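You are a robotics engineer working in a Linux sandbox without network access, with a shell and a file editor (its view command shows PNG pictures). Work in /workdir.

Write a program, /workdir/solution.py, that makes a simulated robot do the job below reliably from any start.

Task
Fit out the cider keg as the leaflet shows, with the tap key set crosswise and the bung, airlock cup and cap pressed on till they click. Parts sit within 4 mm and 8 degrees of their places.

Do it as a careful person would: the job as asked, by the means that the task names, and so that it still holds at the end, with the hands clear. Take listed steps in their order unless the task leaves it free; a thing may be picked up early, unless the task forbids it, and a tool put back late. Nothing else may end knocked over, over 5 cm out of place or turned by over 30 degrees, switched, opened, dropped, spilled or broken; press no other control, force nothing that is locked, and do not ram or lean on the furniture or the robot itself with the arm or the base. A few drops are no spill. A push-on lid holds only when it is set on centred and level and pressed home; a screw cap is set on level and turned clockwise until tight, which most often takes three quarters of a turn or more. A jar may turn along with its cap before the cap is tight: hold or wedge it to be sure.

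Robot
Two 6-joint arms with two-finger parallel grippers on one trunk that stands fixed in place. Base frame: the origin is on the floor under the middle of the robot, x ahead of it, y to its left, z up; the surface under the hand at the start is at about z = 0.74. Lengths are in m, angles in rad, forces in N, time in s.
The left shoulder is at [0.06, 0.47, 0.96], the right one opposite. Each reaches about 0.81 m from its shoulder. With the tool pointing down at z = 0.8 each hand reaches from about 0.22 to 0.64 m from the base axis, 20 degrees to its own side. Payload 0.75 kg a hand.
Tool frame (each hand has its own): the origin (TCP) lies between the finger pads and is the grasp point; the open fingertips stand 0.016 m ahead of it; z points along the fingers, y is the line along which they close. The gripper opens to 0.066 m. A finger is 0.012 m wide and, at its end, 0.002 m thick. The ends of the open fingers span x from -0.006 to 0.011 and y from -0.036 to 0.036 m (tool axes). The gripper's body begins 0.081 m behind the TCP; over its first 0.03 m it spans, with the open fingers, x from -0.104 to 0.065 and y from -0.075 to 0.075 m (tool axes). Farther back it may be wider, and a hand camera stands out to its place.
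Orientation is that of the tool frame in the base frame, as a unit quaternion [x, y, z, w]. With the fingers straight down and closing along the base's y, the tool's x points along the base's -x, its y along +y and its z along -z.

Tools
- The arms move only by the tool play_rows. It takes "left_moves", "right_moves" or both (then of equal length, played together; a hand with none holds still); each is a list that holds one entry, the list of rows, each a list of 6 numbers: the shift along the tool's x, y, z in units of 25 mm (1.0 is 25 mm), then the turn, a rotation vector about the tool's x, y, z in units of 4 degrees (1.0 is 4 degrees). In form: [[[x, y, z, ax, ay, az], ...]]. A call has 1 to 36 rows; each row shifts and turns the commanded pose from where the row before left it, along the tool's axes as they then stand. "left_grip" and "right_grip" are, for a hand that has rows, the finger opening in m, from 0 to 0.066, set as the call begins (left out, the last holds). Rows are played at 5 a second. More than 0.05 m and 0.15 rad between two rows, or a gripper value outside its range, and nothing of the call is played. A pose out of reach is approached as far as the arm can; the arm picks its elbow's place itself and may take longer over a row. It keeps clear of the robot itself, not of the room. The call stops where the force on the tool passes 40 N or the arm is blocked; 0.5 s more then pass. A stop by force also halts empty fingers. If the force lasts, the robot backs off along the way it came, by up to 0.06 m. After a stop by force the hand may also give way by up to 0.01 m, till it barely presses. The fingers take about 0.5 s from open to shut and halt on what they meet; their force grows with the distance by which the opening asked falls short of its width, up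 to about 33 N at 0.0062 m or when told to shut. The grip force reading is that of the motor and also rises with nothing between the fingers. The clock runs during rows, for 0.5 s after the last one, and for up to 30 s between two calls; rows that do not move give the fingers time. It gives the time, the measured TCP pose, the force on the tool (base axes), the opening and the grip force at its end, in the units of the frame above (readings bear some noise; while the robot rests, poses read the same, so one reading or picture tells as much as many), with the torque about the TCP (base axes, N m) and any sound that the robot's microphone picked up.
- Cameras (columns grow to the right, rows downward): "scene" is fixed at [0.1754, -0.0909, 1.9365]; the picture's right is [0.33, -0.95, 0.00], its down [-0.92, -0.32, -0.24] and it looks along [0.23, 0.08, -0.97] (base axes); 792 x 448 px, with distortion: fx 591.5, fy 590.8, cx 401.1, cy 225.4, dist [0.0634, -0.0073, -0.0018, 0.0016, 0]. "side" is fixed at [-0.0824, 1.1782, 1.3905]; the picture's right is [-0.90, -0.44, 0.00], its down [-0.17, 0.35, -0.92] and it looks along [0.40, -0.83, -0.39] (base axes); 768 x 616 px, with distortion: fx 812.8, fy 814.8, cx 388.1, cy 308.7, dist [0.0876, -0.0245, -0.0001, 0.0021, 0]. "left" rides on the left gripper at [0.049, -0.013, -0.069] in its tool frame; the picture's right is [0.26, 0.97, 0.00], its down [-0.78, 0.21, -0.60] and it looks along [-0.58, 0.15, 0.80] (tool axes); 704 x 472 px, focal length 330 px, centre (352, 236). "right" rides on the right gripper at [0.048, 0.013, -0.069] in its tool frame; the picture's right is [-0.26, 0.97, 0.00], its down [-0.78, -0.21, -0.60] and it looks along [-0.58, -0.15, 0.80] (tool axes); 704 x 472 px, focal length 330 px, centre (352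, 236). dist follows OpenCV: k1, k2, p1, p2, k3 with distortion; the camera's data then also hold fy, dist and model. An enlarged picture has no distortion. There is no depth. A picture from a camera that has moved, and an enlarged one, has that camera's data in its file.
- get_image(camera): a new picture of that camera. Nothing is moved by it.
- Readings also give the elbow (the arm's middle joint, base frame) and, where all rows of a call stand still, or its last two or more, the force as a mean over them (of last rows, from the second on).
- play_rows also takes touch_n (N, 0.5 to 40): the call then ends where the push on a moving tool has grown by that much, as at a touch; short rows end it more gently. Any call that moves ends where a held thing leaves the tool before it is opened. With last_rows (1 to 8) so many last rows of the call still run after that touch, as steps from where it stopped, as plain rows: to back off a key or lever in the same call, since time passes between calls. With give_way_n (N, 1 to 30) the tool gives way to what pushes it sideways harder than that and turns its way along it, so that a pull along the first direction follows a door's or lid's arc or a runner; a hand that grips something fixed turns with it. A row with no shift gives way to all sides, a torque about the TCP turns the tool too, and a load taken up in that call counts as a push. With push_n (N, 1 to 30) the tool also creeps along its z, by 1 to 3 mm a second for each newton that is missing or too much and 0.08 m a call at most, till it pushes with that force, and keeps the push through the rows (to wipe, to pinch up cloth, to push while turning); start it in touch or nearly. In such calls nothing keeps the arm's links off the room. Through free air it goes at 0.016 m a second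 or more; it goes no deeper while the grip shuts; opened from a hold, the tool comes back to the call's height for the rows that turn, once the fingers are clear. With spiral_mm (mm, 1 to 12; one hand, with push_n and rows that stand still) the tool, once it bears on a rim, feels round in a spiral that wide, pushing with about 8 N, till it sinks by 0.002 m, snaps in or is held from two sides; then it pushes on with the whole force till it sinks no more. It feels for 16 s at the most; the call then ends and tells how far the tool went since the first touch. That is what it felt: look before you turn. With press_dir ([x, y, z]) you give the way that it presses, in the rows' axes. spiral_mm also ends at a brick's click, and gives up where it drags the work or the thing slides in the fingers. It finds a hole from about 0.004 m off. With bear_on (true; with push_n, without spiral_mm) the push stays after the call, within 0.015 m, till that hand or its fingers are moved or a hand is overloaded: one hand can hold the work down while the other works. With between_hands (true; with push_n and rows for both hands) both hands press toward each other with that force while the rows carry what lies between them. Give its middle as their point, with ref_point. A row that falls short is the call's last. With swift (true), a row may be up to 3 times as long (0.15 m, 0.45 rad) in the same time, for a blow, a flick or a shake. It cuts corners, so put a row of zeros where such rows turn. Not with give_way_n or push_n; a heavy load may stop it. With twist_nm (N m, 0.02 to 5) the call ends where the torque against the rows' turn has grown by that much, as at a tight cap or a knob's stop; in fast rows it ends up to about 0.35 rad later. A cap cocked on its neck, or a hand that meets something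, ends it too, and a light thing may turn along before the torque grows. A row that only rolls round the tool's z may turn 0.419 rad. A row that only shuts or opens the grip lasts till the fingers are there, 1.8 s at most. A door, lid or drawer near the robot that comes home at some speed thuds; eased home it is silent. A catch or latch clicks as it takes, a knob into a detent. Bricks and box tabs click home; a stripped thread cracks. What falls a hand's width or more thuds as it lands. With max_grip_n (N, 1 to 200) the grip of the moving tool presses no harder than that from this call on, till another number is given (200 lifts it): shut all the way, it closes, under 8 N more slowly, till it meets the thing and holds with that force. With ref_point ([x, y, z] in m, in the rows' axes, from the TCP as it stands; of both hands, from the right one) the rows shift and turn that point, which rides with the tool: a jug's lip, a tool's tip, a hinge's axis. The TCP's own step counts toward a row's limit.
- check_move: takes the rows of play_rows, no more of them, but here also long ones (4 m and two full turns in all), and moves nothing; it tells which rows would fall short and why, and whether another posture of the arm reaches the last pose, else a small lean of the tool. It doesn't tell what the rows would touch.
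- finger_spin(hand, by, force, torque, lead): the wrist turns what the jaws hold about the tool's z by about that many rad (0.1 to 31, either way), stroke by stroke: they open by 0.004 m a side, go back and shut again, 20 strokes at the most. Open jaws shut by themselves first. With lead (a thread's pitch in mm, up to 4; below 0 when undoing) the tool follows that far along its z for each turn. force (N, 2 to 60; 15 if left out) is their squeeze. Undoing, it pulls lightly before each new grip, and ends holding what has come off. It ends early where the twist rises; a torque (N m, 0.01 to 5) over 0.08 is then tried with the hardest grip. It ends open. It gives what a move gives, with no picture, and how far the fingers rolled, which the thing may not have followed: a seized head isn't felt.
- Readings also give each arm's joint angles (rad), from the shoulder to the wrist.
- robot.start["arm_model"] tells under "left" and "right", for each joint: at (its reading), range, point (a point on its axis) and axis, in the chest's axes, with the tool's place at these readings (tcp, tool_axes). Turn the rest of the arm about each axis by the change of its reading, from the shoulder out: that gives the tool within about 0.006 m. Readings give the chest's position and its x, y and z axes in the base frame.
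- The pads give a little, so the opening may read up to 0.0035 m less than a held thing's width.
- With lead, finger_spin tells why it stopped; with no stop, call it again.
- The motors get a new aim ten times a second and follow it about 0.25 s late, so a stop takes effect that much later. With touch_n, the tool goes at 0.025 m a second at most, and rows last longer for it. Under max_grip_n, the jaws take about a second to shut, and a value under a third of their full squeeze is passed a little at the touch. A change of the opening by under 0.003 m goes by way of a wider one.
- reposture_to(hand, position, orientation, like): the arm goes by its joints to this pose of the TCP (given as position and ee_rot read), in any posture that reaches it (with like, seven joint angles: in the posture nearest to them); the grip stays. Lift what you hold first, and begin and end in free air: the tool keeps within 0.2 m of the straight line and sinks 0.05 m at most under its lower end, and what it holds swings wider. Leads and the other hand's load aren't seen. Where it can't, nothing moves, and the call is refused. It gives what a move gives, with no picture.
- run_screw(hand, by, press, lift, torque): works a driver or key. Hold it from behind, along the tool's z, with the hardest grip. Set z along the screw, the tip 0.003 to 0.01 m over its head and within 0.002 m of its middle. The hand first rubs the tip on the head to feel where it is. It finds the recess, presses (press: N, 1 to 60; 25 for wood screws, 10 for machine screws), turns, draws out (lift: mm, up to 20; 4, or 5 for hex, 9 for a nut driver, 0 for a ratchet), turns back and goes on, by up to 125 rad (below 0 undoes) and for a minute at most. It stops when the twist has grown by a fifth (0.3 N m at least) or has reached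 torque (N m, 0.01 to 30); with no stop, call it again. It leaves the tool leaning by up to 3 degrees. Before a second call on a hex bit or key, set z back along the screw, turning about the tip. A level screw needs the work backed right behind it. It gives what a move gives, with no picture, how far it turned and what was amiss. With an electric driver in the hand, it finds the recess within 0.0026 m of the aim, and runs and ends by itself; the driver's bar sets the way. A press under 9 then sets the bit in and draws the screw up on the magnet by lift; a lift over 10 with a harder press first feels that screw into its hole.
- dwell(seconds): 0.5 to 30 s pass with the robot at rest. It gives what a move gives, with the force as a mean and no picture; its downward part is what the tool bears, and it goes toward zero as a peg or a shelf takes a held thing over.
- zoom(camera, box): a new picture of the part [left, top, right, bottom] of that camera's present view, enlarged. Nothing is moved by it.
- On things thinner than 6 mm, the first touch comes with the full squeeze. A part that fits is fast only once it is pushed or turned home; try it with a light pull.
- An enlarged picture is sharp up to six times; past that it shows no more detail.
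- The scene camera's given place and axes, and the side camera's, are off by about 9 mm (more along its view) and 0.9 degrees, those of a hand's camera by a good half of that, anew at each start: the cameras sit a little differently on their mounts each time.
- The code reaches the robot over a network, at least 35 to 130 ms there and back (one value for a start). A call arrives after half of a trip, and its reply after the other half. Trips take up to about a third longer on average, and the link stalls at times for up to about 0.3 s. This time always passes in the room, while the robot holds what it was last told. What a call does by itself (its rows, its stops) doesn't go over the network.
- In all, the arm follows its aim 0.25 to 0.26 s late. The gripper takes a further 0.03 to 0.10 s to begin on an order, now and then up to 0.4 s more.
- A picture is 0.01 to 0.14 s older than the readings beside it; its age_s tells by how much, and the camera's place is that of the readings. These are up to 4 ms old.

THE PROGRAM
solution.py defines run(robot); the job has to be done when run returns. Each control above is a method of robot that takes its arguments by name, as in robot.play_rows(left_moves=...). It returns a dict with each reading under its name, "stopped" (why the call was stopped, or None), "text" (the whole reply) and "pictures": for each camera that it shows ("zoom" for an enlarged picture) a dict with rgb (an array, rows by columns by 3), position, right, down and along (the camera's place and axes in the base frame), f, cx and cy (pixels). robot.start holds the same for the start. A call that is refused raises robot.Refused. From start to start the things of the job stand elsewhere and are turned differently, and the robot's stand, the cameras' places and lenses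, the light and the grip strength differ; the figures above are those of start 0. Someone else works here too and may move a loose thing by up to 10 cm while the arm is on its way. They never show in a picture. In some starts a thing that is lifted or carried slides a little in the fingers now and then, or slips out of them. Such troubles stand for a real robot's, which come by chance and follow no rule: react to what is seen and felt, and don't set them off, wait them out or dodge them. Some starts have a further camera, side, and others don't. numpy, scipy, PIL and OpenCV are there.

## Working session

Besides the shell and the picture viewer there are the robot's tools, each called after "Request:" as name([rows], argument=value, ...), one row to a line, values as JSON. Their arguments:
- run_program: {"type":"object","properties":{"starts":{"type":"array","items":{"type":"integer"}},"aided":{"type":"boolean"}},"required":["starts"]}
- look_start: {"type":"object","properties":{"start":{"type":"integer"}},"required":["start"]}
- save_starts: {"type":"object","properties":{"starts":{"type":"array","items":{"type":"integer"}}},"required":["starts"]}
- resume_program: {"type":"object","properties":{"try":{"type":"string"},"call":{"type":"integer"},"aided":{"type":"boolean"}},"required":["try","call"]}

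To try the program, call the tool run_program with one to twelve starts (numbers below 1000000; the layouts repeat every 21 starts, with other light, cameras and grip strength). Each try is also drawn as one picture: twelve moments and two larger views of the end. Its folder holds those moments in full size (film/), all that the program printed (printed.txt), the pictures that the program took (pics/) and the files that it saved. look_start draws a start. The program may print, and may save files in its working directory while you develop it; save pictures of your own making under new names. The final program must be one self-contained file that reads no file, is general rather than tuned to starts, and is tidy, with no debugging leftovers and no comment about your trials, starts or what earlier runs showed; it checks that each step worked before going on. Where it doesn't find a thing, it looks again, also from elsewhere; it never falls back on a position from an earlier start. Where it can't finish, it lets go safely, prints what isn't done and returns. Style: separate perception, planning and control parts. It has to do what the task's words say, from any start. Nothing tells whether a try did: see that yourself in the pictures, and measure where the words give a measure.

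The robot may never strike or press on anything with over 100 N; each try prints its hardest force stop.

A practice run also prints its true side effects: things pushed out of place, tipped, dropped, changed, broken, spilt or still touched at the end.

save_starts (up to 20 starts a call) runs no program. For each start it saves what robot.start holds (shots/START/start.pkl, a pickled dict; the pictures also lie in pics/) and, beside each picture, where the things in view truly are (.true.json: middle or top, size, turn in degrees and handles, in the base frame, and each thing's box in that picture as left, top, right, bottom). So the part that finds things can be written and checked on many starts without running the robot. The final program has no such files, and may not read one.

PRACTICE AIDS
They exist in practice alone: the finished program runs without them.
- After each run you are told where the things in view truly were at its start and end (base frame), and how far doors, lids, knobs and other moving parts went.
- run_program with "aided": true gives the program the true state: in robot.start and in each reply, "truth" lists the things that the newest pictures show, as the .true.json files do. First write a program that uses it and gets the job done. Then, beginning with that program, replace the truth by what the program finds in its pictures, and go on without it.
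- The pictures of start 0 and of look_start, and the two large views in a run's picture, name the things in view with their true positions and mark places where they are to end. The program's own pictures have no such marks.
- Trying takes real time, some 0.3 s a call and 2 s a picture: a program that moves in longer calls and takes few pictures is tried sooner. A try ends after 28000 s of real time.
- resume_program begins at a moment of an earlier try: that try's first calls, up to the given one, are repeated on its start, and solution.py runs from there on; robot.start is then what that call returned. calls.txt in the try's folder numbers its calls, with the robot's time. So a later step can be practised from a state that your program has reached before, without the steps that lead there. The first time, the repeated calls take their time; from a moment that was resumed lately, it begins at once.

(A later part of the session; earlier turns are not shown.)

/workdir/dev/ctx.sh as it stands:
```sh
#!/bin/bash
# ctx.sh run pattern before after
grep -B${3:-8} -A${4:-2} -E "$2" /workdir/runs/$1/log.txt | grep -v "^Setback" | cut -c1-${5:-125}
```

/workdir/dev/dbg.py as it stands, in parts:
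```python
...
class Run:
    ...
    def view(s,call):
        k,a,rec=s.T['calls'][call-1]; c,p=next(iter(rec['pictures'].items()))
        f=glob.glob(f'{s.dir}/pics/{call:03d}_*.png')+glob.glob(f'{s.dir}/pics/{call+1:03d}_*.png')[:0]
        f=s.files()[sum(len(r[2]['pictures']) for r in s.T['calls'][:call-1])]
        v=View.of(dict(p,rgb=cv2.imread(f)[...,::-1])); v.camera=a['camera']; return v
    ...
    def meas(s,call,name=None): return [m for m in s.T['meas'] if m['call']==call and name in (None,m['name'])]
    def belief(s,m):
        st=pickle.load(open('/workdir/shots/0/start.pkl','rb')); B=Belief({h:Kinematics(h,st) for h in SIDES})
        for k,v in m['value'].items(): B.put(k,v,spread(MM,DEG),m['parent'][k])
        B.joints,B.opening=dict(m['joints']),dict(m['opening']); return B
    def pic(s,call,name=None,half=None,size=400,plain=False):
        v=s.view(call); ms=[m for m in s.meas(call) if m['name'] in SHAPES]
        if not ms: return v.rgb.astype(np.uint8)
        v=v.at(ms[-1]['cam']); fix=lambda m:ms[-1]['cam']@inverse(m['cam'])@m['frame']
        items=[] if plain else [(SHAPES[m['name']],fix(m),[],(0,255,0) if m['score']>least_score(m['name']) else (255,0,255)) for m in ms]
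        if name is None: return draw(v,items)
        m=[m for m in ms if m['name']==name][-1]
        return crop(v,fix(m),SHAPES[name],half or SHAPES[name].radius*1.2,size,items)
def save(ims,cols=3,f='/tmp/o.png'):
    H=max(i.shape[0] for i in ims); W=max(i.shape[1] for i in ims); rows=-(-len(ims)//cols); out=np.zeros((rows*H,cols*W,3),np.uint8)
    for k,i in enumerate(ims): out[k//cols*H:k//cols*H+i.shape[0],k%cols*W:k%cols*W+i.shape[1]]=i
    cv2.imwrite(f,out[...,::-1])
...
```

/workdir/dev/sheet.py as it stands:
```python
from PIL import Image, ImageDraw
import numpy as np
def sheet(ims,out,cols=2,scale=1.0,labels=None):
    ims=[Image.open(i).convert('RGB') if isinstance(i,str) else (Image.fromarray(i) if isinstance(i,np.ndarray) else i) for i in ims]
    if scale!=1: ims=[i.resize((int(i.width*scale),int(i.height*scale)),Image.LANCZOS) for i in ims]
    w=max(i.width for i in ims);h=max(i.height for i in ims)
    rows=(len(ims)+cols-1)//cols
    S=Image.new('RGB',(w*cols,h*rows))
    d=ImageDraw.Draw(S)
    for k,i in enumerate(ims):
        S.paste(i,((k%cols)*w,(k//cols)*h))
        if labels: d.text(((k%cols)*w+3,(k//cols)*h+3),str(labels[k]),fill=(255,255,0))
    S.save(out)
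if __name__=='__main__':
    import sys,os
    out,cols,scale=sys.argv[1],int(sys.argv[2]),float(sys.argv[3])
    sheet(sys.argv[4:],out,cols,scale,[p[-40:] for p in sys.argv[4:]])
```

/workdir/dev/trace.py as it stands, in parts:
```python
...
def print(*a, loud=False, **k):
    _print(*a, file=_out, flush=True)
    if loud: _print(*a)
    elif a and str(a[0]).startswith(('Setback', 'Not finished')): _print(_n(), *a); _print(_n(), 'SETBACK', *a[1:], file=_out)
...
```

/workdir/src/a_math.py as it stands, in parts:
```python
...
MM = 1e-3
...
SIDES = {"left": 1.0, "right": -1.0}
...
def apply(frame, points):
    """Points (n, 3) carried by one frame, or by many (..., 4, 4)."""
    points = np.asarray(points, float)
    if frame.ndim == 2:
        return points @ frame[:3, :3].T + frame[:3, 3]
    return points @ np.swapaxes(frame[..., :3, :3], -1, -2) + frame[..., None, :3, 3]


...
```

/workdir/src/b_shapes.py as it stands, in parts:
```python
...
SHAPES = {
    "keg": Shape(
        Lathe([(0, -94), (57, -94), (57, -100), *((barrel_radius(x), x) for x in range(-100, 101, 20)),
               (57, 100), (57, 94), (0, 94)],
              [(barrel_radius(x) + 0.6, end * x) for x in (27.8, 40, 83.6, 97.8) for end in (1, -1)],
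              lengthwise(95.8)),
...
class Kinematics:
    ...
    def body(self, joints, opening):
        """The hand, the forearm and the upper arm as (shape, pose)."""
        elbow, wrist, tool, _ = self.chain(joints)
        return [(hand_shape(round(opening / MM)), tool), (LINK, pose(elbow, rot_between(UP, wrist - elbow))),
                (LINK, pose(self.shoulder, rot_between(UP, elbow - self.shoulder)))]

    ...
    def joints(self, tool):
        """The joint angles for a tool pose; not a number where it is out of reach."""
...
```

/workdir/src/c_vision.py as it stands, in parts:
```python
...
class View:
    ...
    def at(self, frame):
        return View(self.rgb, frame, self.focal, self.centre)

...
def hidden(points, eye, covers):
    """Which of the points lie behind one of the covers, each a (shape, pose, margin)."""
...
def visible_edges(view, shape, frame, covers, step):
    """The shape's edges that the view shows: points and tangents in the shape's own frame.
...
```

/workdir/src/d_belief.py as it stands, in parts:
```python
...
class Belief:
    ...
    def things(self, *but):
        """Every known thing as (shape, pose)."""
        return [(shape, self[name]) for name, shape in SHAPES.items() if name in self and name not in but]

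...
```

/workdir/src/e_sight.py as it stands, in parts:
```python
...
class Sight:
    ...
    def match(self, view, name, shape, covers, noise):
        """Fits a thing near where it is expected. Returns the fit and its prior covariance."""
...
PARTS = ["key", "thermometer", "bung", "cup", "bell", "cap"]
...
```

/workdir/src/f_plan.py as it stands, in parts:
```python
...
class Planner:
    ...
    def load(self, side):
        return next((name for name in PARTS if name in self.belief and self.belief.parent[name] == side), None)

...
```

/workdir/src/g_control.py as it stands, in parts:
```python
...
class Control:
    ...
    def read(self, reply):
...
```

```bash
cd /workdir; dev/ctx.sh 039_start43 "#179 TEXT" 26 12 135;  echo ......; dev/ctx.sh 039_start43 "#367 TEXT" 25 10 135; echo .....; grep -E "thermometer" runs/039_start47/log.txt | sed -n '8,26p' | cut -c1-120
```

```text
   #163 move l 602mm short[-1.3 -1.2 1.5][0.5 -0.1 0.1] F[5.5 4.7 4.6]
   #164 move r 284mm short[-0.0 0.2 1.9][0.3 -0.1 -0.1] F[-11.7 -17.7 -7.4]
   #165 see r/keg 0.00 n0 d[0.0 0.0 0.0][0.0 0.0 0.0] sd[1.5 1.4 1.2]
   #165 see r/thermometer 0.68 n76 d[-0.2 -0.5 0.0][-0.1 0.1 0.0] sd[2.5 3.5 2.0]
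   #166 see s/keg 0.90 n46 d[0.2 -0.0 0.3][0.0 0.0 -0.0] sd[0.7 0.7 0.7]
   #166 see s/thermometer 0.00 n0 d[0.0 0.0 0.0][0.0 0.0 0.0] sd[1.1 1.0 1.4]
      thermometer in seat: [1.2 0.5 112.7] tilt [-0.4 -0.1]
   #167 move r 33mm short[-0.9 0.1 0.7][-0.2 -0.2 0.1] F[12.5 19.7 4.8]
   #168 see r/keg 0.00 n0 d[0.0 0.0 0.0][0.0 0.0 0.0] sd[1.4 1.3 1.2]
   #168 see r/thermometer 0.70 n78 d[0.0 -0.1 -0.0][-0.1 -0.1 -0.0] sd[2.5 3.5 2.0]
   #169 see s/keg 0.88 n49 d[0.2 -0.1 0.1][0.0 0.0 -0.1] sd[0.6 0.6 0.6]
   #169 see s/thermometer 0.00 n0 d[0.0 0.0 0.0][0.0 0.0 0.0] sd[1.1 1.0 1.4]
      thermometer in seat: [-0.2 0.2 79.2] tilt [-0.1 0.1]
   #170 move r 15mm short[-1.1 1.2 0.3][0.1 -0.1 0.3] F[10.4 17.3 1.7]
   #171 move r 2mm short[1.5 -1.5 -6.2][-0.3 0.3 -0.2] F[-4.2 -6.3 -5.3]
   #172 move r 7mm short[0.9 -0.1 -0.3][-0.1 -0.2 -0.0] F[4.4 6.5 3.0]
   #173 move r 12mm short[-2.5 -0.7 -4.1][-0.7 0.7 0.1] F[6.1 9.6 12.3]
   #174 see r/keg 0.00 n0 d[0.0 0.0 0.0][0.0 0.0 0.0] sd[1.3 1.2 1.2]
   #174 see r/thermometer 0.75 n74 d[-2.0 -2.6 0.2][-2.0 1.7 -0.2] sd[2.5 3.5 2.0]
   #175 see s/keg 0.91 n50 d[0.0 0.0 0.1][-0.0 0.0 -0.0] sd[0.6 0.5 0.6]
   #175 see s/thermometer 0.00 n0 d[0.0 0.0 0.0][0.0 0.0 0.0] sd[1.1 1.0 1.4]
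      thermometer in seat: [-0.1 1.5 56.1] tilt [-1.7 -0.3]
   #176 move r 56mm short[-4.9 -8.1 -51.2][-4.6 3.8 -0.1] F[7.9 14.2 27.7]
     #177 push[5.6 -2.8 -15.2] F[-2.4 -4.6 11.4] lead[0.0 50.0 11.3 13.5 20.8 -9.7]
   #177 push r push moved[0.5 -0.8 1.8][0.2 -0.1 -0.3] F[-2.4 -4.6 11.4] lead[0.0 50.0 11.3 13.5 20.8 -9.7]
   #178 push r relax moved[-1.0 0.5 0.3][-0.1 -0.0 0.1] F[0.9 2.5 0.1] lead[-2.0 0.0 2.0 3.0 -4.0 -2.0]
   #179 TEXT heard: thud
   #179 grip r 62 -> 62.4 F0
   #180 move r 55mm short[0.7 -0.6 4.0][0.4 -0.1 0.3] F[8.5 13.7 0.3]
   #181 see r/keg 0.00 n0 d[0.0 0.0 0.0][0.0 0.0 0.0] sd[1.4 1.2 1.3]
   #181 see r/thermometer 0.24 n24 d[0.4 1.1 11.3][-0.5 -0.1 0.0] sd[1.2 1.1 3.3]
   #182 see s/keg 0.91 n93 d[0.0 0.1 0.1][0.0 -0.0 -0.0] sd[0.5 0.5 0.6]
   #182 see s/thermometer 0.27 n54 d[-0.9 -0.1 1.4][0.3 -2.9 -0.0] sd[0.6 0.6 3.1]
   #183 see r/thermometer 0.24 n22 d[0.0 0.9 10.6][0.3 0.3 -0.0] sd[1.2 1.1 3.3]
   #183 see r/thermometer 0.29 n24 d[0.9 0.3 11.8][-0.1 0.1 -0.0] sd[1.9 1.8 5.2]
   #183 see r/thermometer 0.38 n40 d[4.1 -2.8 13.5][4.9 11.0 -0.6] sd[3.6 3.5 9.5]
#183 SETBACK the thermometer is not where it was
#183 t=284 GET_CLEAR
......
   #357 see r/keg 0.00 n0 d[0.0 0.0 0.0][0.0 0.0 0.0] sd[1.0 1.1 1.0]
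   #357 see r/bung 0.00 n0 d[0.0 0.0 0.0][0.0 0.0 0.0] sd[0.8 0.8 1.1]
   #357 see r/cup 0.63 n146 d[0.2 0.1 -0.0][0.2 0.2 -0.0] sd[3.3 1.7 2.0]
   #358 see s/keg 0.90 n130 d[0.3 0.0 0.1][-0.0 0.0 -0.0] sd[0.5 0.5 0.5]
   #358 see s/bung 0.52 n51 d[-0.1 0.3 0.0][-0.0 -0.1 -0.0] sd[0.5 0.5 0.7]
   #358 see s/cup 0.49 n55 d[-0.4 -0.1 -0.1][-0.1 -0.0 0.0] sd[0.7 0.6 1.0]
      cup in seat: [0.8 -1.3 78.1] tilt [-0.4 -0.1]
   #359 move r 36mm short[-0.3 -2.1 -0.5][-0.1 0.1 -0.1] F[1.8 2.6 4.4]
   #360 see r/keg 0.00 n0 d[0.0 0.0 0.0][0.0 0.0 0.0] sd[0.9 1.0 1.0]
   #360 see r/bung 0.00 n0 d[0.0 0.0 0.0][0.0 0.0 0.0] sd[0.7 0.7 1.1]
   #360 see r/cup 0.63 n146 d[0.1 0.1 -0.0][0.1 0.1 -0.0] sd[3.2 1.7 2.0]
   #361 see s/keg 0.89 n126 d[0.2 0.0 0.1][-0.0 0.0 -0.0] sd[0.5 0.5 0.5]
   #361 see s/bung 0.40 n46 d[-0.1 0.3 0.0][-0.1 -0.1 -0.0] sd[0.5 0.5 0.7]
   #361 see s/cup 0.50 n56 d[-0.3 0.1 -0.0][-0.0 -0.1 0.0] sd[0.6 0.6 1.0]
      cup in seat: [1.8 -0.8 42.0] tilt [0.0 0.0]
   #362 move r 16mm short[-0.3 0.7 0.4][0.2 0.3 0.1] F[0.9 3.2 2.9]
   #363 move r 12mm short[-0.4 0.0 -4.4][0.1 0.4 0.0] F[-1.2 -0.6 7.2]
   #364 see r/keg 0.13 n7 d[0.9 0.2 1.3][0.1 -0.1 -0.1] sd[0.9 0.9 0.9]
   #364 see r/bung 0.17 n15 d[1.0 0.7 3.5][0.2 -0.2 -0.1] sd[0.6 0.6 1.0]
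   #364 see r/cup 0.62 n145 d[-0.1 -0.2 0.1][-0.1 0.0 -0.0] sd[3.2 1.7 2.0]
   #365 see s/keg 0.90 n126 d[0.2 -0.0 0.1][0.0 0.0 -0.0] sd[0.5 0.5 0.5]
   #365 see s/bung 0.53 n47 d[0.1 1.7 0.2][-0.3 0.1 -0.0] sd[0.5 0.5 0.7]
   #365 see s/cup 0.52 n55 d[-0.1 0.3 -0.1][-0.2 -0.0 0.0] sd[0.6 0.6 1.0]
      cup in seat: [-1.7 -0.9 18.4] tilt [0.4 0.4]
   #366 move r 10mm short[-2.0 0.3 -10.1][-0.3 0.8 0.2] F[-0.3 1.5 9.5]
   #367 TEXT heard: thud
   #367 grip r 58 -> 58.0 F0
   #368 move r 55mm short[-0.4 0.7 1.1][-0.0 0.1 0.1] F[5.1 13.5 -0.2]
   #369 see r/keg 0.18 n5 d[-0.9 -0.1 -1.2][-0.1 0.1 0.1] sd[0.9 0.9 1.0]
   #369 see r/bung 0.00 n0 d[0.0 0.0 0.0][0.0 0.0 0.0] sd[0.6 0.6 1.0]
   #369 see r/cup 0.18 n108 d[-0.6 0.5 -8.5][-1.3 -1.2 0.1] sd[0.7 0.7 3.2]
   #370 see s/keg 0.92 n166 d[0.1 -0.1 0.1][0.0 -0.0 -0.0] sd[0.5 0.5 0.5]
   #370 see s/bung 0.83 n91 d[-0.1 -0.2 -0.1][0.0 -0.1 0.1] sd[0.5 0.5 0.7]
   #370 see s/cup 0.51 n99 d[0.3 -0.3 -1.0][0.2 2.4 -0.0] sd[0.6 0.6 3.1]
      cup in seat: [-0.2 -0.1 -1.0] tilt [-0.8 -2.0]
#370 t=513 TAP cup
.....
   #103 see l/thermometer 0.83 n81 d[-0.2 -0.2 -0.0][-0.2 0.1 -0.1] sd[0.5 0.5 0.7]
   #107 see l/thermometer 0.80 n47 d[-0.8 0.4 0.3][0.6 0.1 0.1] sd[1.2 1.2 1.1]
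#107 t=166 PASS_OVER thermometer
#109 t=172 GRASP thermometer R x0 z70 w40 p30 o62 c0.1
   #112 see r/thermometer 0.77 n68 d[-1.0 0.6 -1.1][0.5 1.1 -1.9] sd[2.7 2.3 2.1]
   #114 see r/thermometer 0.79 n71 d[0.2 0.3 -0.1][-0.3 -0.0 -0.0] sd[0.8 0.8 0.8]
   #116 see r/thermometer 0.77 n76 d[0.0 -0.3 -0.7][-0.3 -0.0 -0.0] sd[0.6 0.6 0.6]
   #121 see r/thermometer 0.78 n81 d[0.7 0.8 -1.4][-0.8 0.1 -0.7] sd[2.0 1.7 2.9]
#121 t=188 INSERT thermometer o62 c0.1
   #124 see r/thermometer 0.76 n86 d[-3.5 -2.6 1.2][-1.5 2.0 0.1] sd[3.1 3.0 2.0]
   #125 see s/thermometer 0.11 n5 d[-1.3 -0.6 0.4][0.1 -0.2 0.1] sd[0.9 0.9 1.2]
      thermometer in seat: [-5.0 -0.1 173.0] tilt [2.6 1.0]
   #127 see r/thermometer 0.74 n86 d[-0.9 -0.6 0.1][-0.3 0.5 0.0] sd[3.1 2.9 2.0]
      thermometer in seat: [-0.8 -2.4 116.0] tilt [0.4 0.7]
   #129 see r/thermometer 0.77 n87 d[0.4 0.1 0.0][0.0 -0.4 0.0] sd[3.1 2.9 2.0]
      thermometer in seat: [0.3 -0.6 79.9] tilt [-0.5 0.2]
   #133 see r/thermometer 0.74 n82 d[-0.6 -0.2 0.3][-0.0 0.1 0.0] sd[3.1 2.9 2.0]
      thermometer in seat: [-1.0 -0.2 51.9] tilt [-0.2 0.1]
   #139 see r/thermometer 0.74 n70 d[0.4 0.5 -1.0][-0.4 0.0 -0.0] sd[0.7 0.7 3.0]
```

```bash
cd /workdir; cat > /tmp/a.py <<'E'
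exec(open('/workdir/dev/dbg.py').read())
R=Run('039_start43'); ims=[R.pic(c) for c in (168,174,360,364)]
save(ims,2)
m=R.meas(168,'keg')[0]; B=R.belief(m); v=R.view(168).at(m['cam'])
P,_=visible_edges(v,SHAPES['keg'],B['keg'],[],2*MM); print(len(P))
for i,c in enumerate([(*l,1.5*MM if h=='right' else 8*MM) for h in SIDES for l in B.body(h)]+[(*t,1.2*MM) for t in B.things('keg')]): print(i,hidden(apply(B['keg'],P),v.eye,[c]).sum(),end=' | ')
print(B.joints['right'],v.eye)
E
python /tmp/a.py
```

```text
0
0 0 | 1 0 | 2 0 | 3 0 | 4 0 | 5 0 | 6 0 | 7 0 | 8 0 | 9 0 | 10 0 | 11 0 | 12 0 | 13 0 | 14 0 | [ 1.01  0.73  0.78 -0.05  0.8   0.01] [0.39 0.05 1.04]
```

View /tmp/o.png

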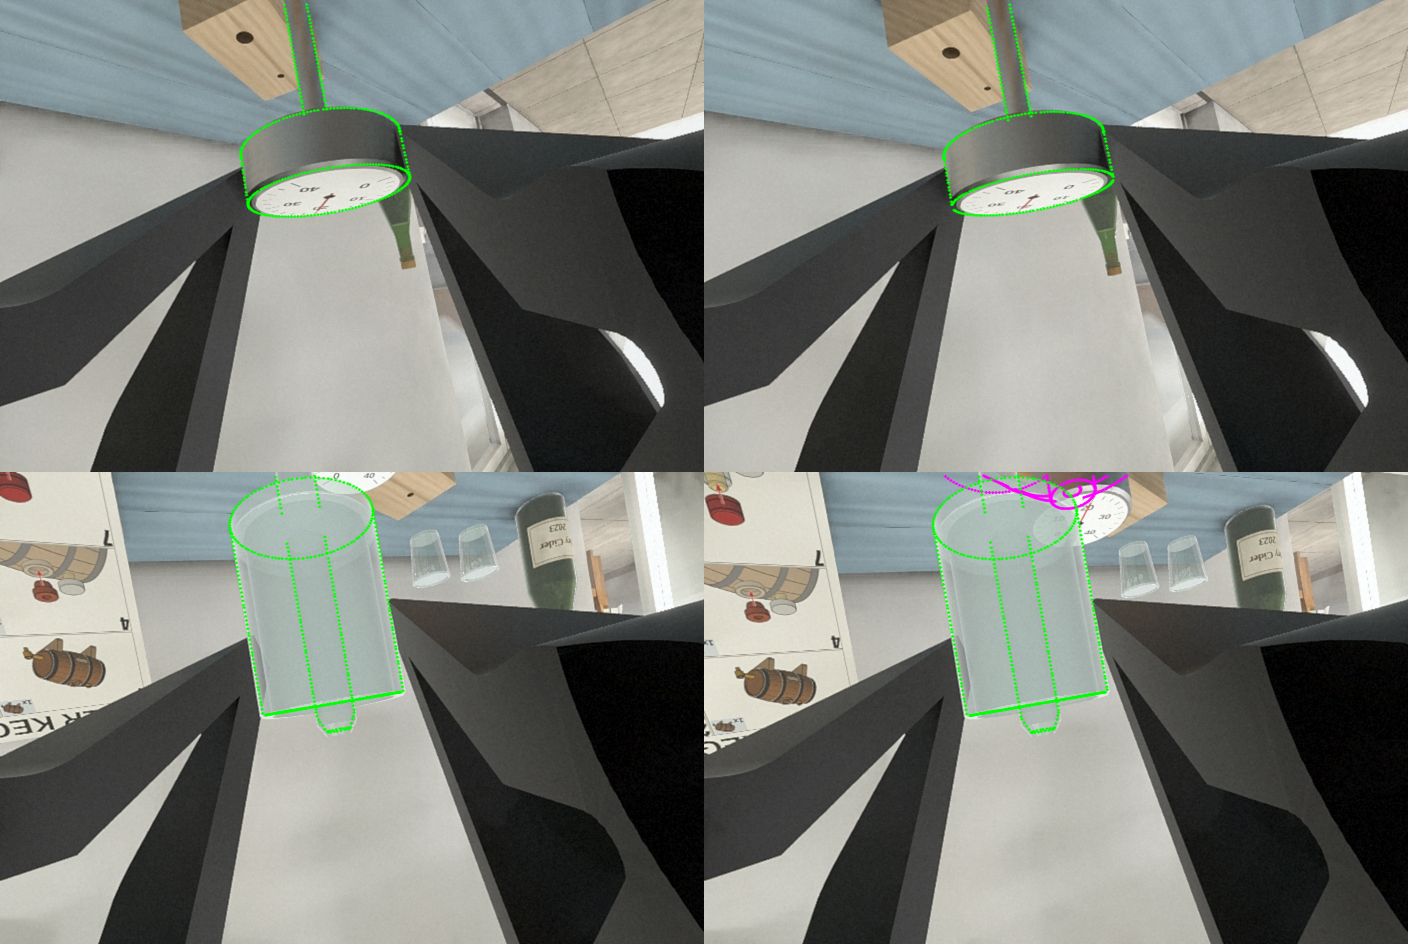

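```bash
cd /workdir; sed -n 1,32p src/g_control.py; cat > /tmp/a.py <<'E'
exec(open('/workdir/dev/dbg.py').read())
import re
rows=[]
for d in sorted(glob.glob('/workdir/runs/03[189]_start*')):
    L=open(d+'/log.txt').read().split('\n'); cur=None; pitch=None; seen=False
    for l in L:
        m=re.match(r'#\d+ t=\d+ GRASP (\w+) (\w) .* p(-?\d+)',l)
        if m: pitch=int(m[3])
        m=re.match(r'#\d+ t=\d+ (\w+) ?(\w*)',l)
        if m:
            if cur and not seen: rows.append((d[-11:],cur,pitch,None))
            cur=m[2] if m[1]=='INSERT' else None; seen=False
        m=re.match(r'\s+#\d+ see [lr]/keg (\S+) n(\d+) d\[(.*?)\].*sd\[(.*?)\]',l)
        if cur and not seen and 'grip' in l: rows.append((d[-11:],cur,pitch,None)); seen=True
        if m and cur and not seen and float(m[1])>0.5: rows.append((d[-11:],cur,pitch,np.array(m[3].split(),float),np.array(m[4].split(),float),int(m[2]))); seen=True
for name in PARTS:
    r=[x for x in rows if x[1]==name]; ok=[x for x in r if x[3] is not None]
    print(name,len(r),'blind pitches',sorted(x[2] for x in r if x[3] is None),'rms',np.sqrt(np.mean([x[3]**2 for x in ok],0)),'sd',np.mean([x[4] for x in ok],0),'max',np.max([np.hypot(*x[3][:2]) for x in ok]).round(1))
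st=[pickle.load(open(f,'rb'))['pictures'].get('side') for f in sorted(glob.glob('/workdir/shots/*/start.pkl'))]
print(sum(p is None for p in st),len(st)); print(np.array([np.r_[p['position'],p['f']/1000] for p in st if p])[:14].round(2).tolist())
E
python /tmp/a.py
```

```text
# ======================================================================================
# Control: moving soft arms that have friction in their joints
# ======================================================================================

# Each joint's friction and the droop under the arm's weight (rad): a fixed part, and parts
# for each metre that the hand lies out from the shoulder and from the elbow.
SLACK = np.array([[2.7, 5, 5.2, 2.6, 3, 2.5], [0, 32, 0, 0, 0, 0], [0, 0, 6, 0, 0, 0]]) * 1e-3
DROOP = np.array([[0, -2.4, 1, 0, 0, 0], [0, 57, 0, 0, 0, 0], [0, 0, 14, 0, 0, 0]]) * 1e-3
STIFFNESS = np.array([75, 190, 400, 18, 65, 18])
FAST, SLOW, GENTLE = 32 * MM, 10 * MM, 4 * MM
MOST_ROWS, HARDEST_PUSH = 36, 33
SHOULDER = np.arange(6) == 1


class Setback(Exception):
    """A step did not work out."""


def rows_through(tools):
    """The rows that lead the tool through the poses; long steps are split."""
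    rows = []
    for start, end in zip(tools, tools[1:]):
        step = step_between(np.eye(4), inverse(start) @ end)
        count = 1 + int(max(np.linalg.norm(step[:3]) / 0.048, np.linalg.norm(step[3:]) / 0.145))
        for done in range(count):
            shift = rot(-step[3:] * done / count) @ step[:3]
            rows.append((np.r_[shift / (25 * MM), step[3:] / (4 * DEG)] / count).tolist())
    return rows


key 28 blind pitches [60, 60] rms [1.21 1.13 0.84] sd [1.18 1.17 1.04] max 5.1
thermometer 29 blind pitches [45, 45, 50, 50, 60, 70] rms [0.98 0.88 0.98] sd [1.26 1.27 1.  ] max 3.3
bung 26 blind pitches [] rms [0.96 0.61 0.73] sd [1.18 1.14 0.94] max 2.4
cup 24 blind pitches [40, 50, 50, 70, 80] rms [0.56 0.52 0.4 ] sd [0.95 0.92 0.82] max 1.8
bell 26 blind pitches [45, 45, 45, 45, 50, 50, 50, 50, 50, 50, 55, 70] rms [0.72 0.68 0.71] sd [0.83 0.81 0.74] max 2.4
cap 22 blind pitches [40, 40, 40, 45, 45, 50, 50, 90] rms [0.87 0.49 0.82] sd [0.93 0.92 0.81] max 2.6
0 60
[[-0.08, 1.18, 1.39, 0.81], [0.11, 0.81, 1.28, 0.68], [-0.12, -1.37, 1.24, 0.81], [0.37, -0.98, 1.28, 0.73], [0.19, -0.99, 1.33, 0.68], [0.27, 0.97, 1.18, 0.74], [-0.08, 0.79, 1.36, 0.81], [0.38, 0.92, 1.22, 0.68], [0.08, 0.79, 1.31, 0.73], [0.13, 0.88, 1.26, 0.79], [0.37, -1.2, 1.44, 0.81], [-0.1, 1.08, 1.45, 0.81], [-0.08, -1.22, 1.38, 0.81], [0.17, 0.9, 1.26, 0.73]]
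```

```bash
cd /workdir; wc -l src/*.py dev/*.py; cat dev/build.sh
```

```text
   230 src/a_math.py
   176 src/b_shapes.py
   245 src/c_vision.py
   101 src/d_belief.py
   334 src/e_sight.py
   430 src/f_plan.py
   167 src/g_control.py
   464 src/h_job.py
    41 dev/ba.py
    83 dev/base.py
    56 dev/bench.py
    64 dev/dbg.py
    17 dev/e1.py
    30 dev/e2.py
    34 dev/e3.py
    22 dev/e4.py
    15 dev/e5.py
     8 dev/ed.py
    35 dev/fake.py
    13 dev/kegmodel.py
    19 dev/map.py
    19 dev/rect.py
    17 dev/sheet.py
    47 dev/sim.py
   110 dev/trace.py
    21 dev/x1.py
    16 dev/x2.py
    17 dev/x3.py
    16 dev/x4.py
    28 dev/x5.py
    22 dev/x6.py
  2897 total
#!/bin/bash
# build.sh [final]
cd /workdir
if [ "$1" = final ]; then cat src/*.py > solution.py; else cat src/*.py dev/trace.py $@ > solution.py; fi
python -m py_compile solution.py && wc -l solution.py
```

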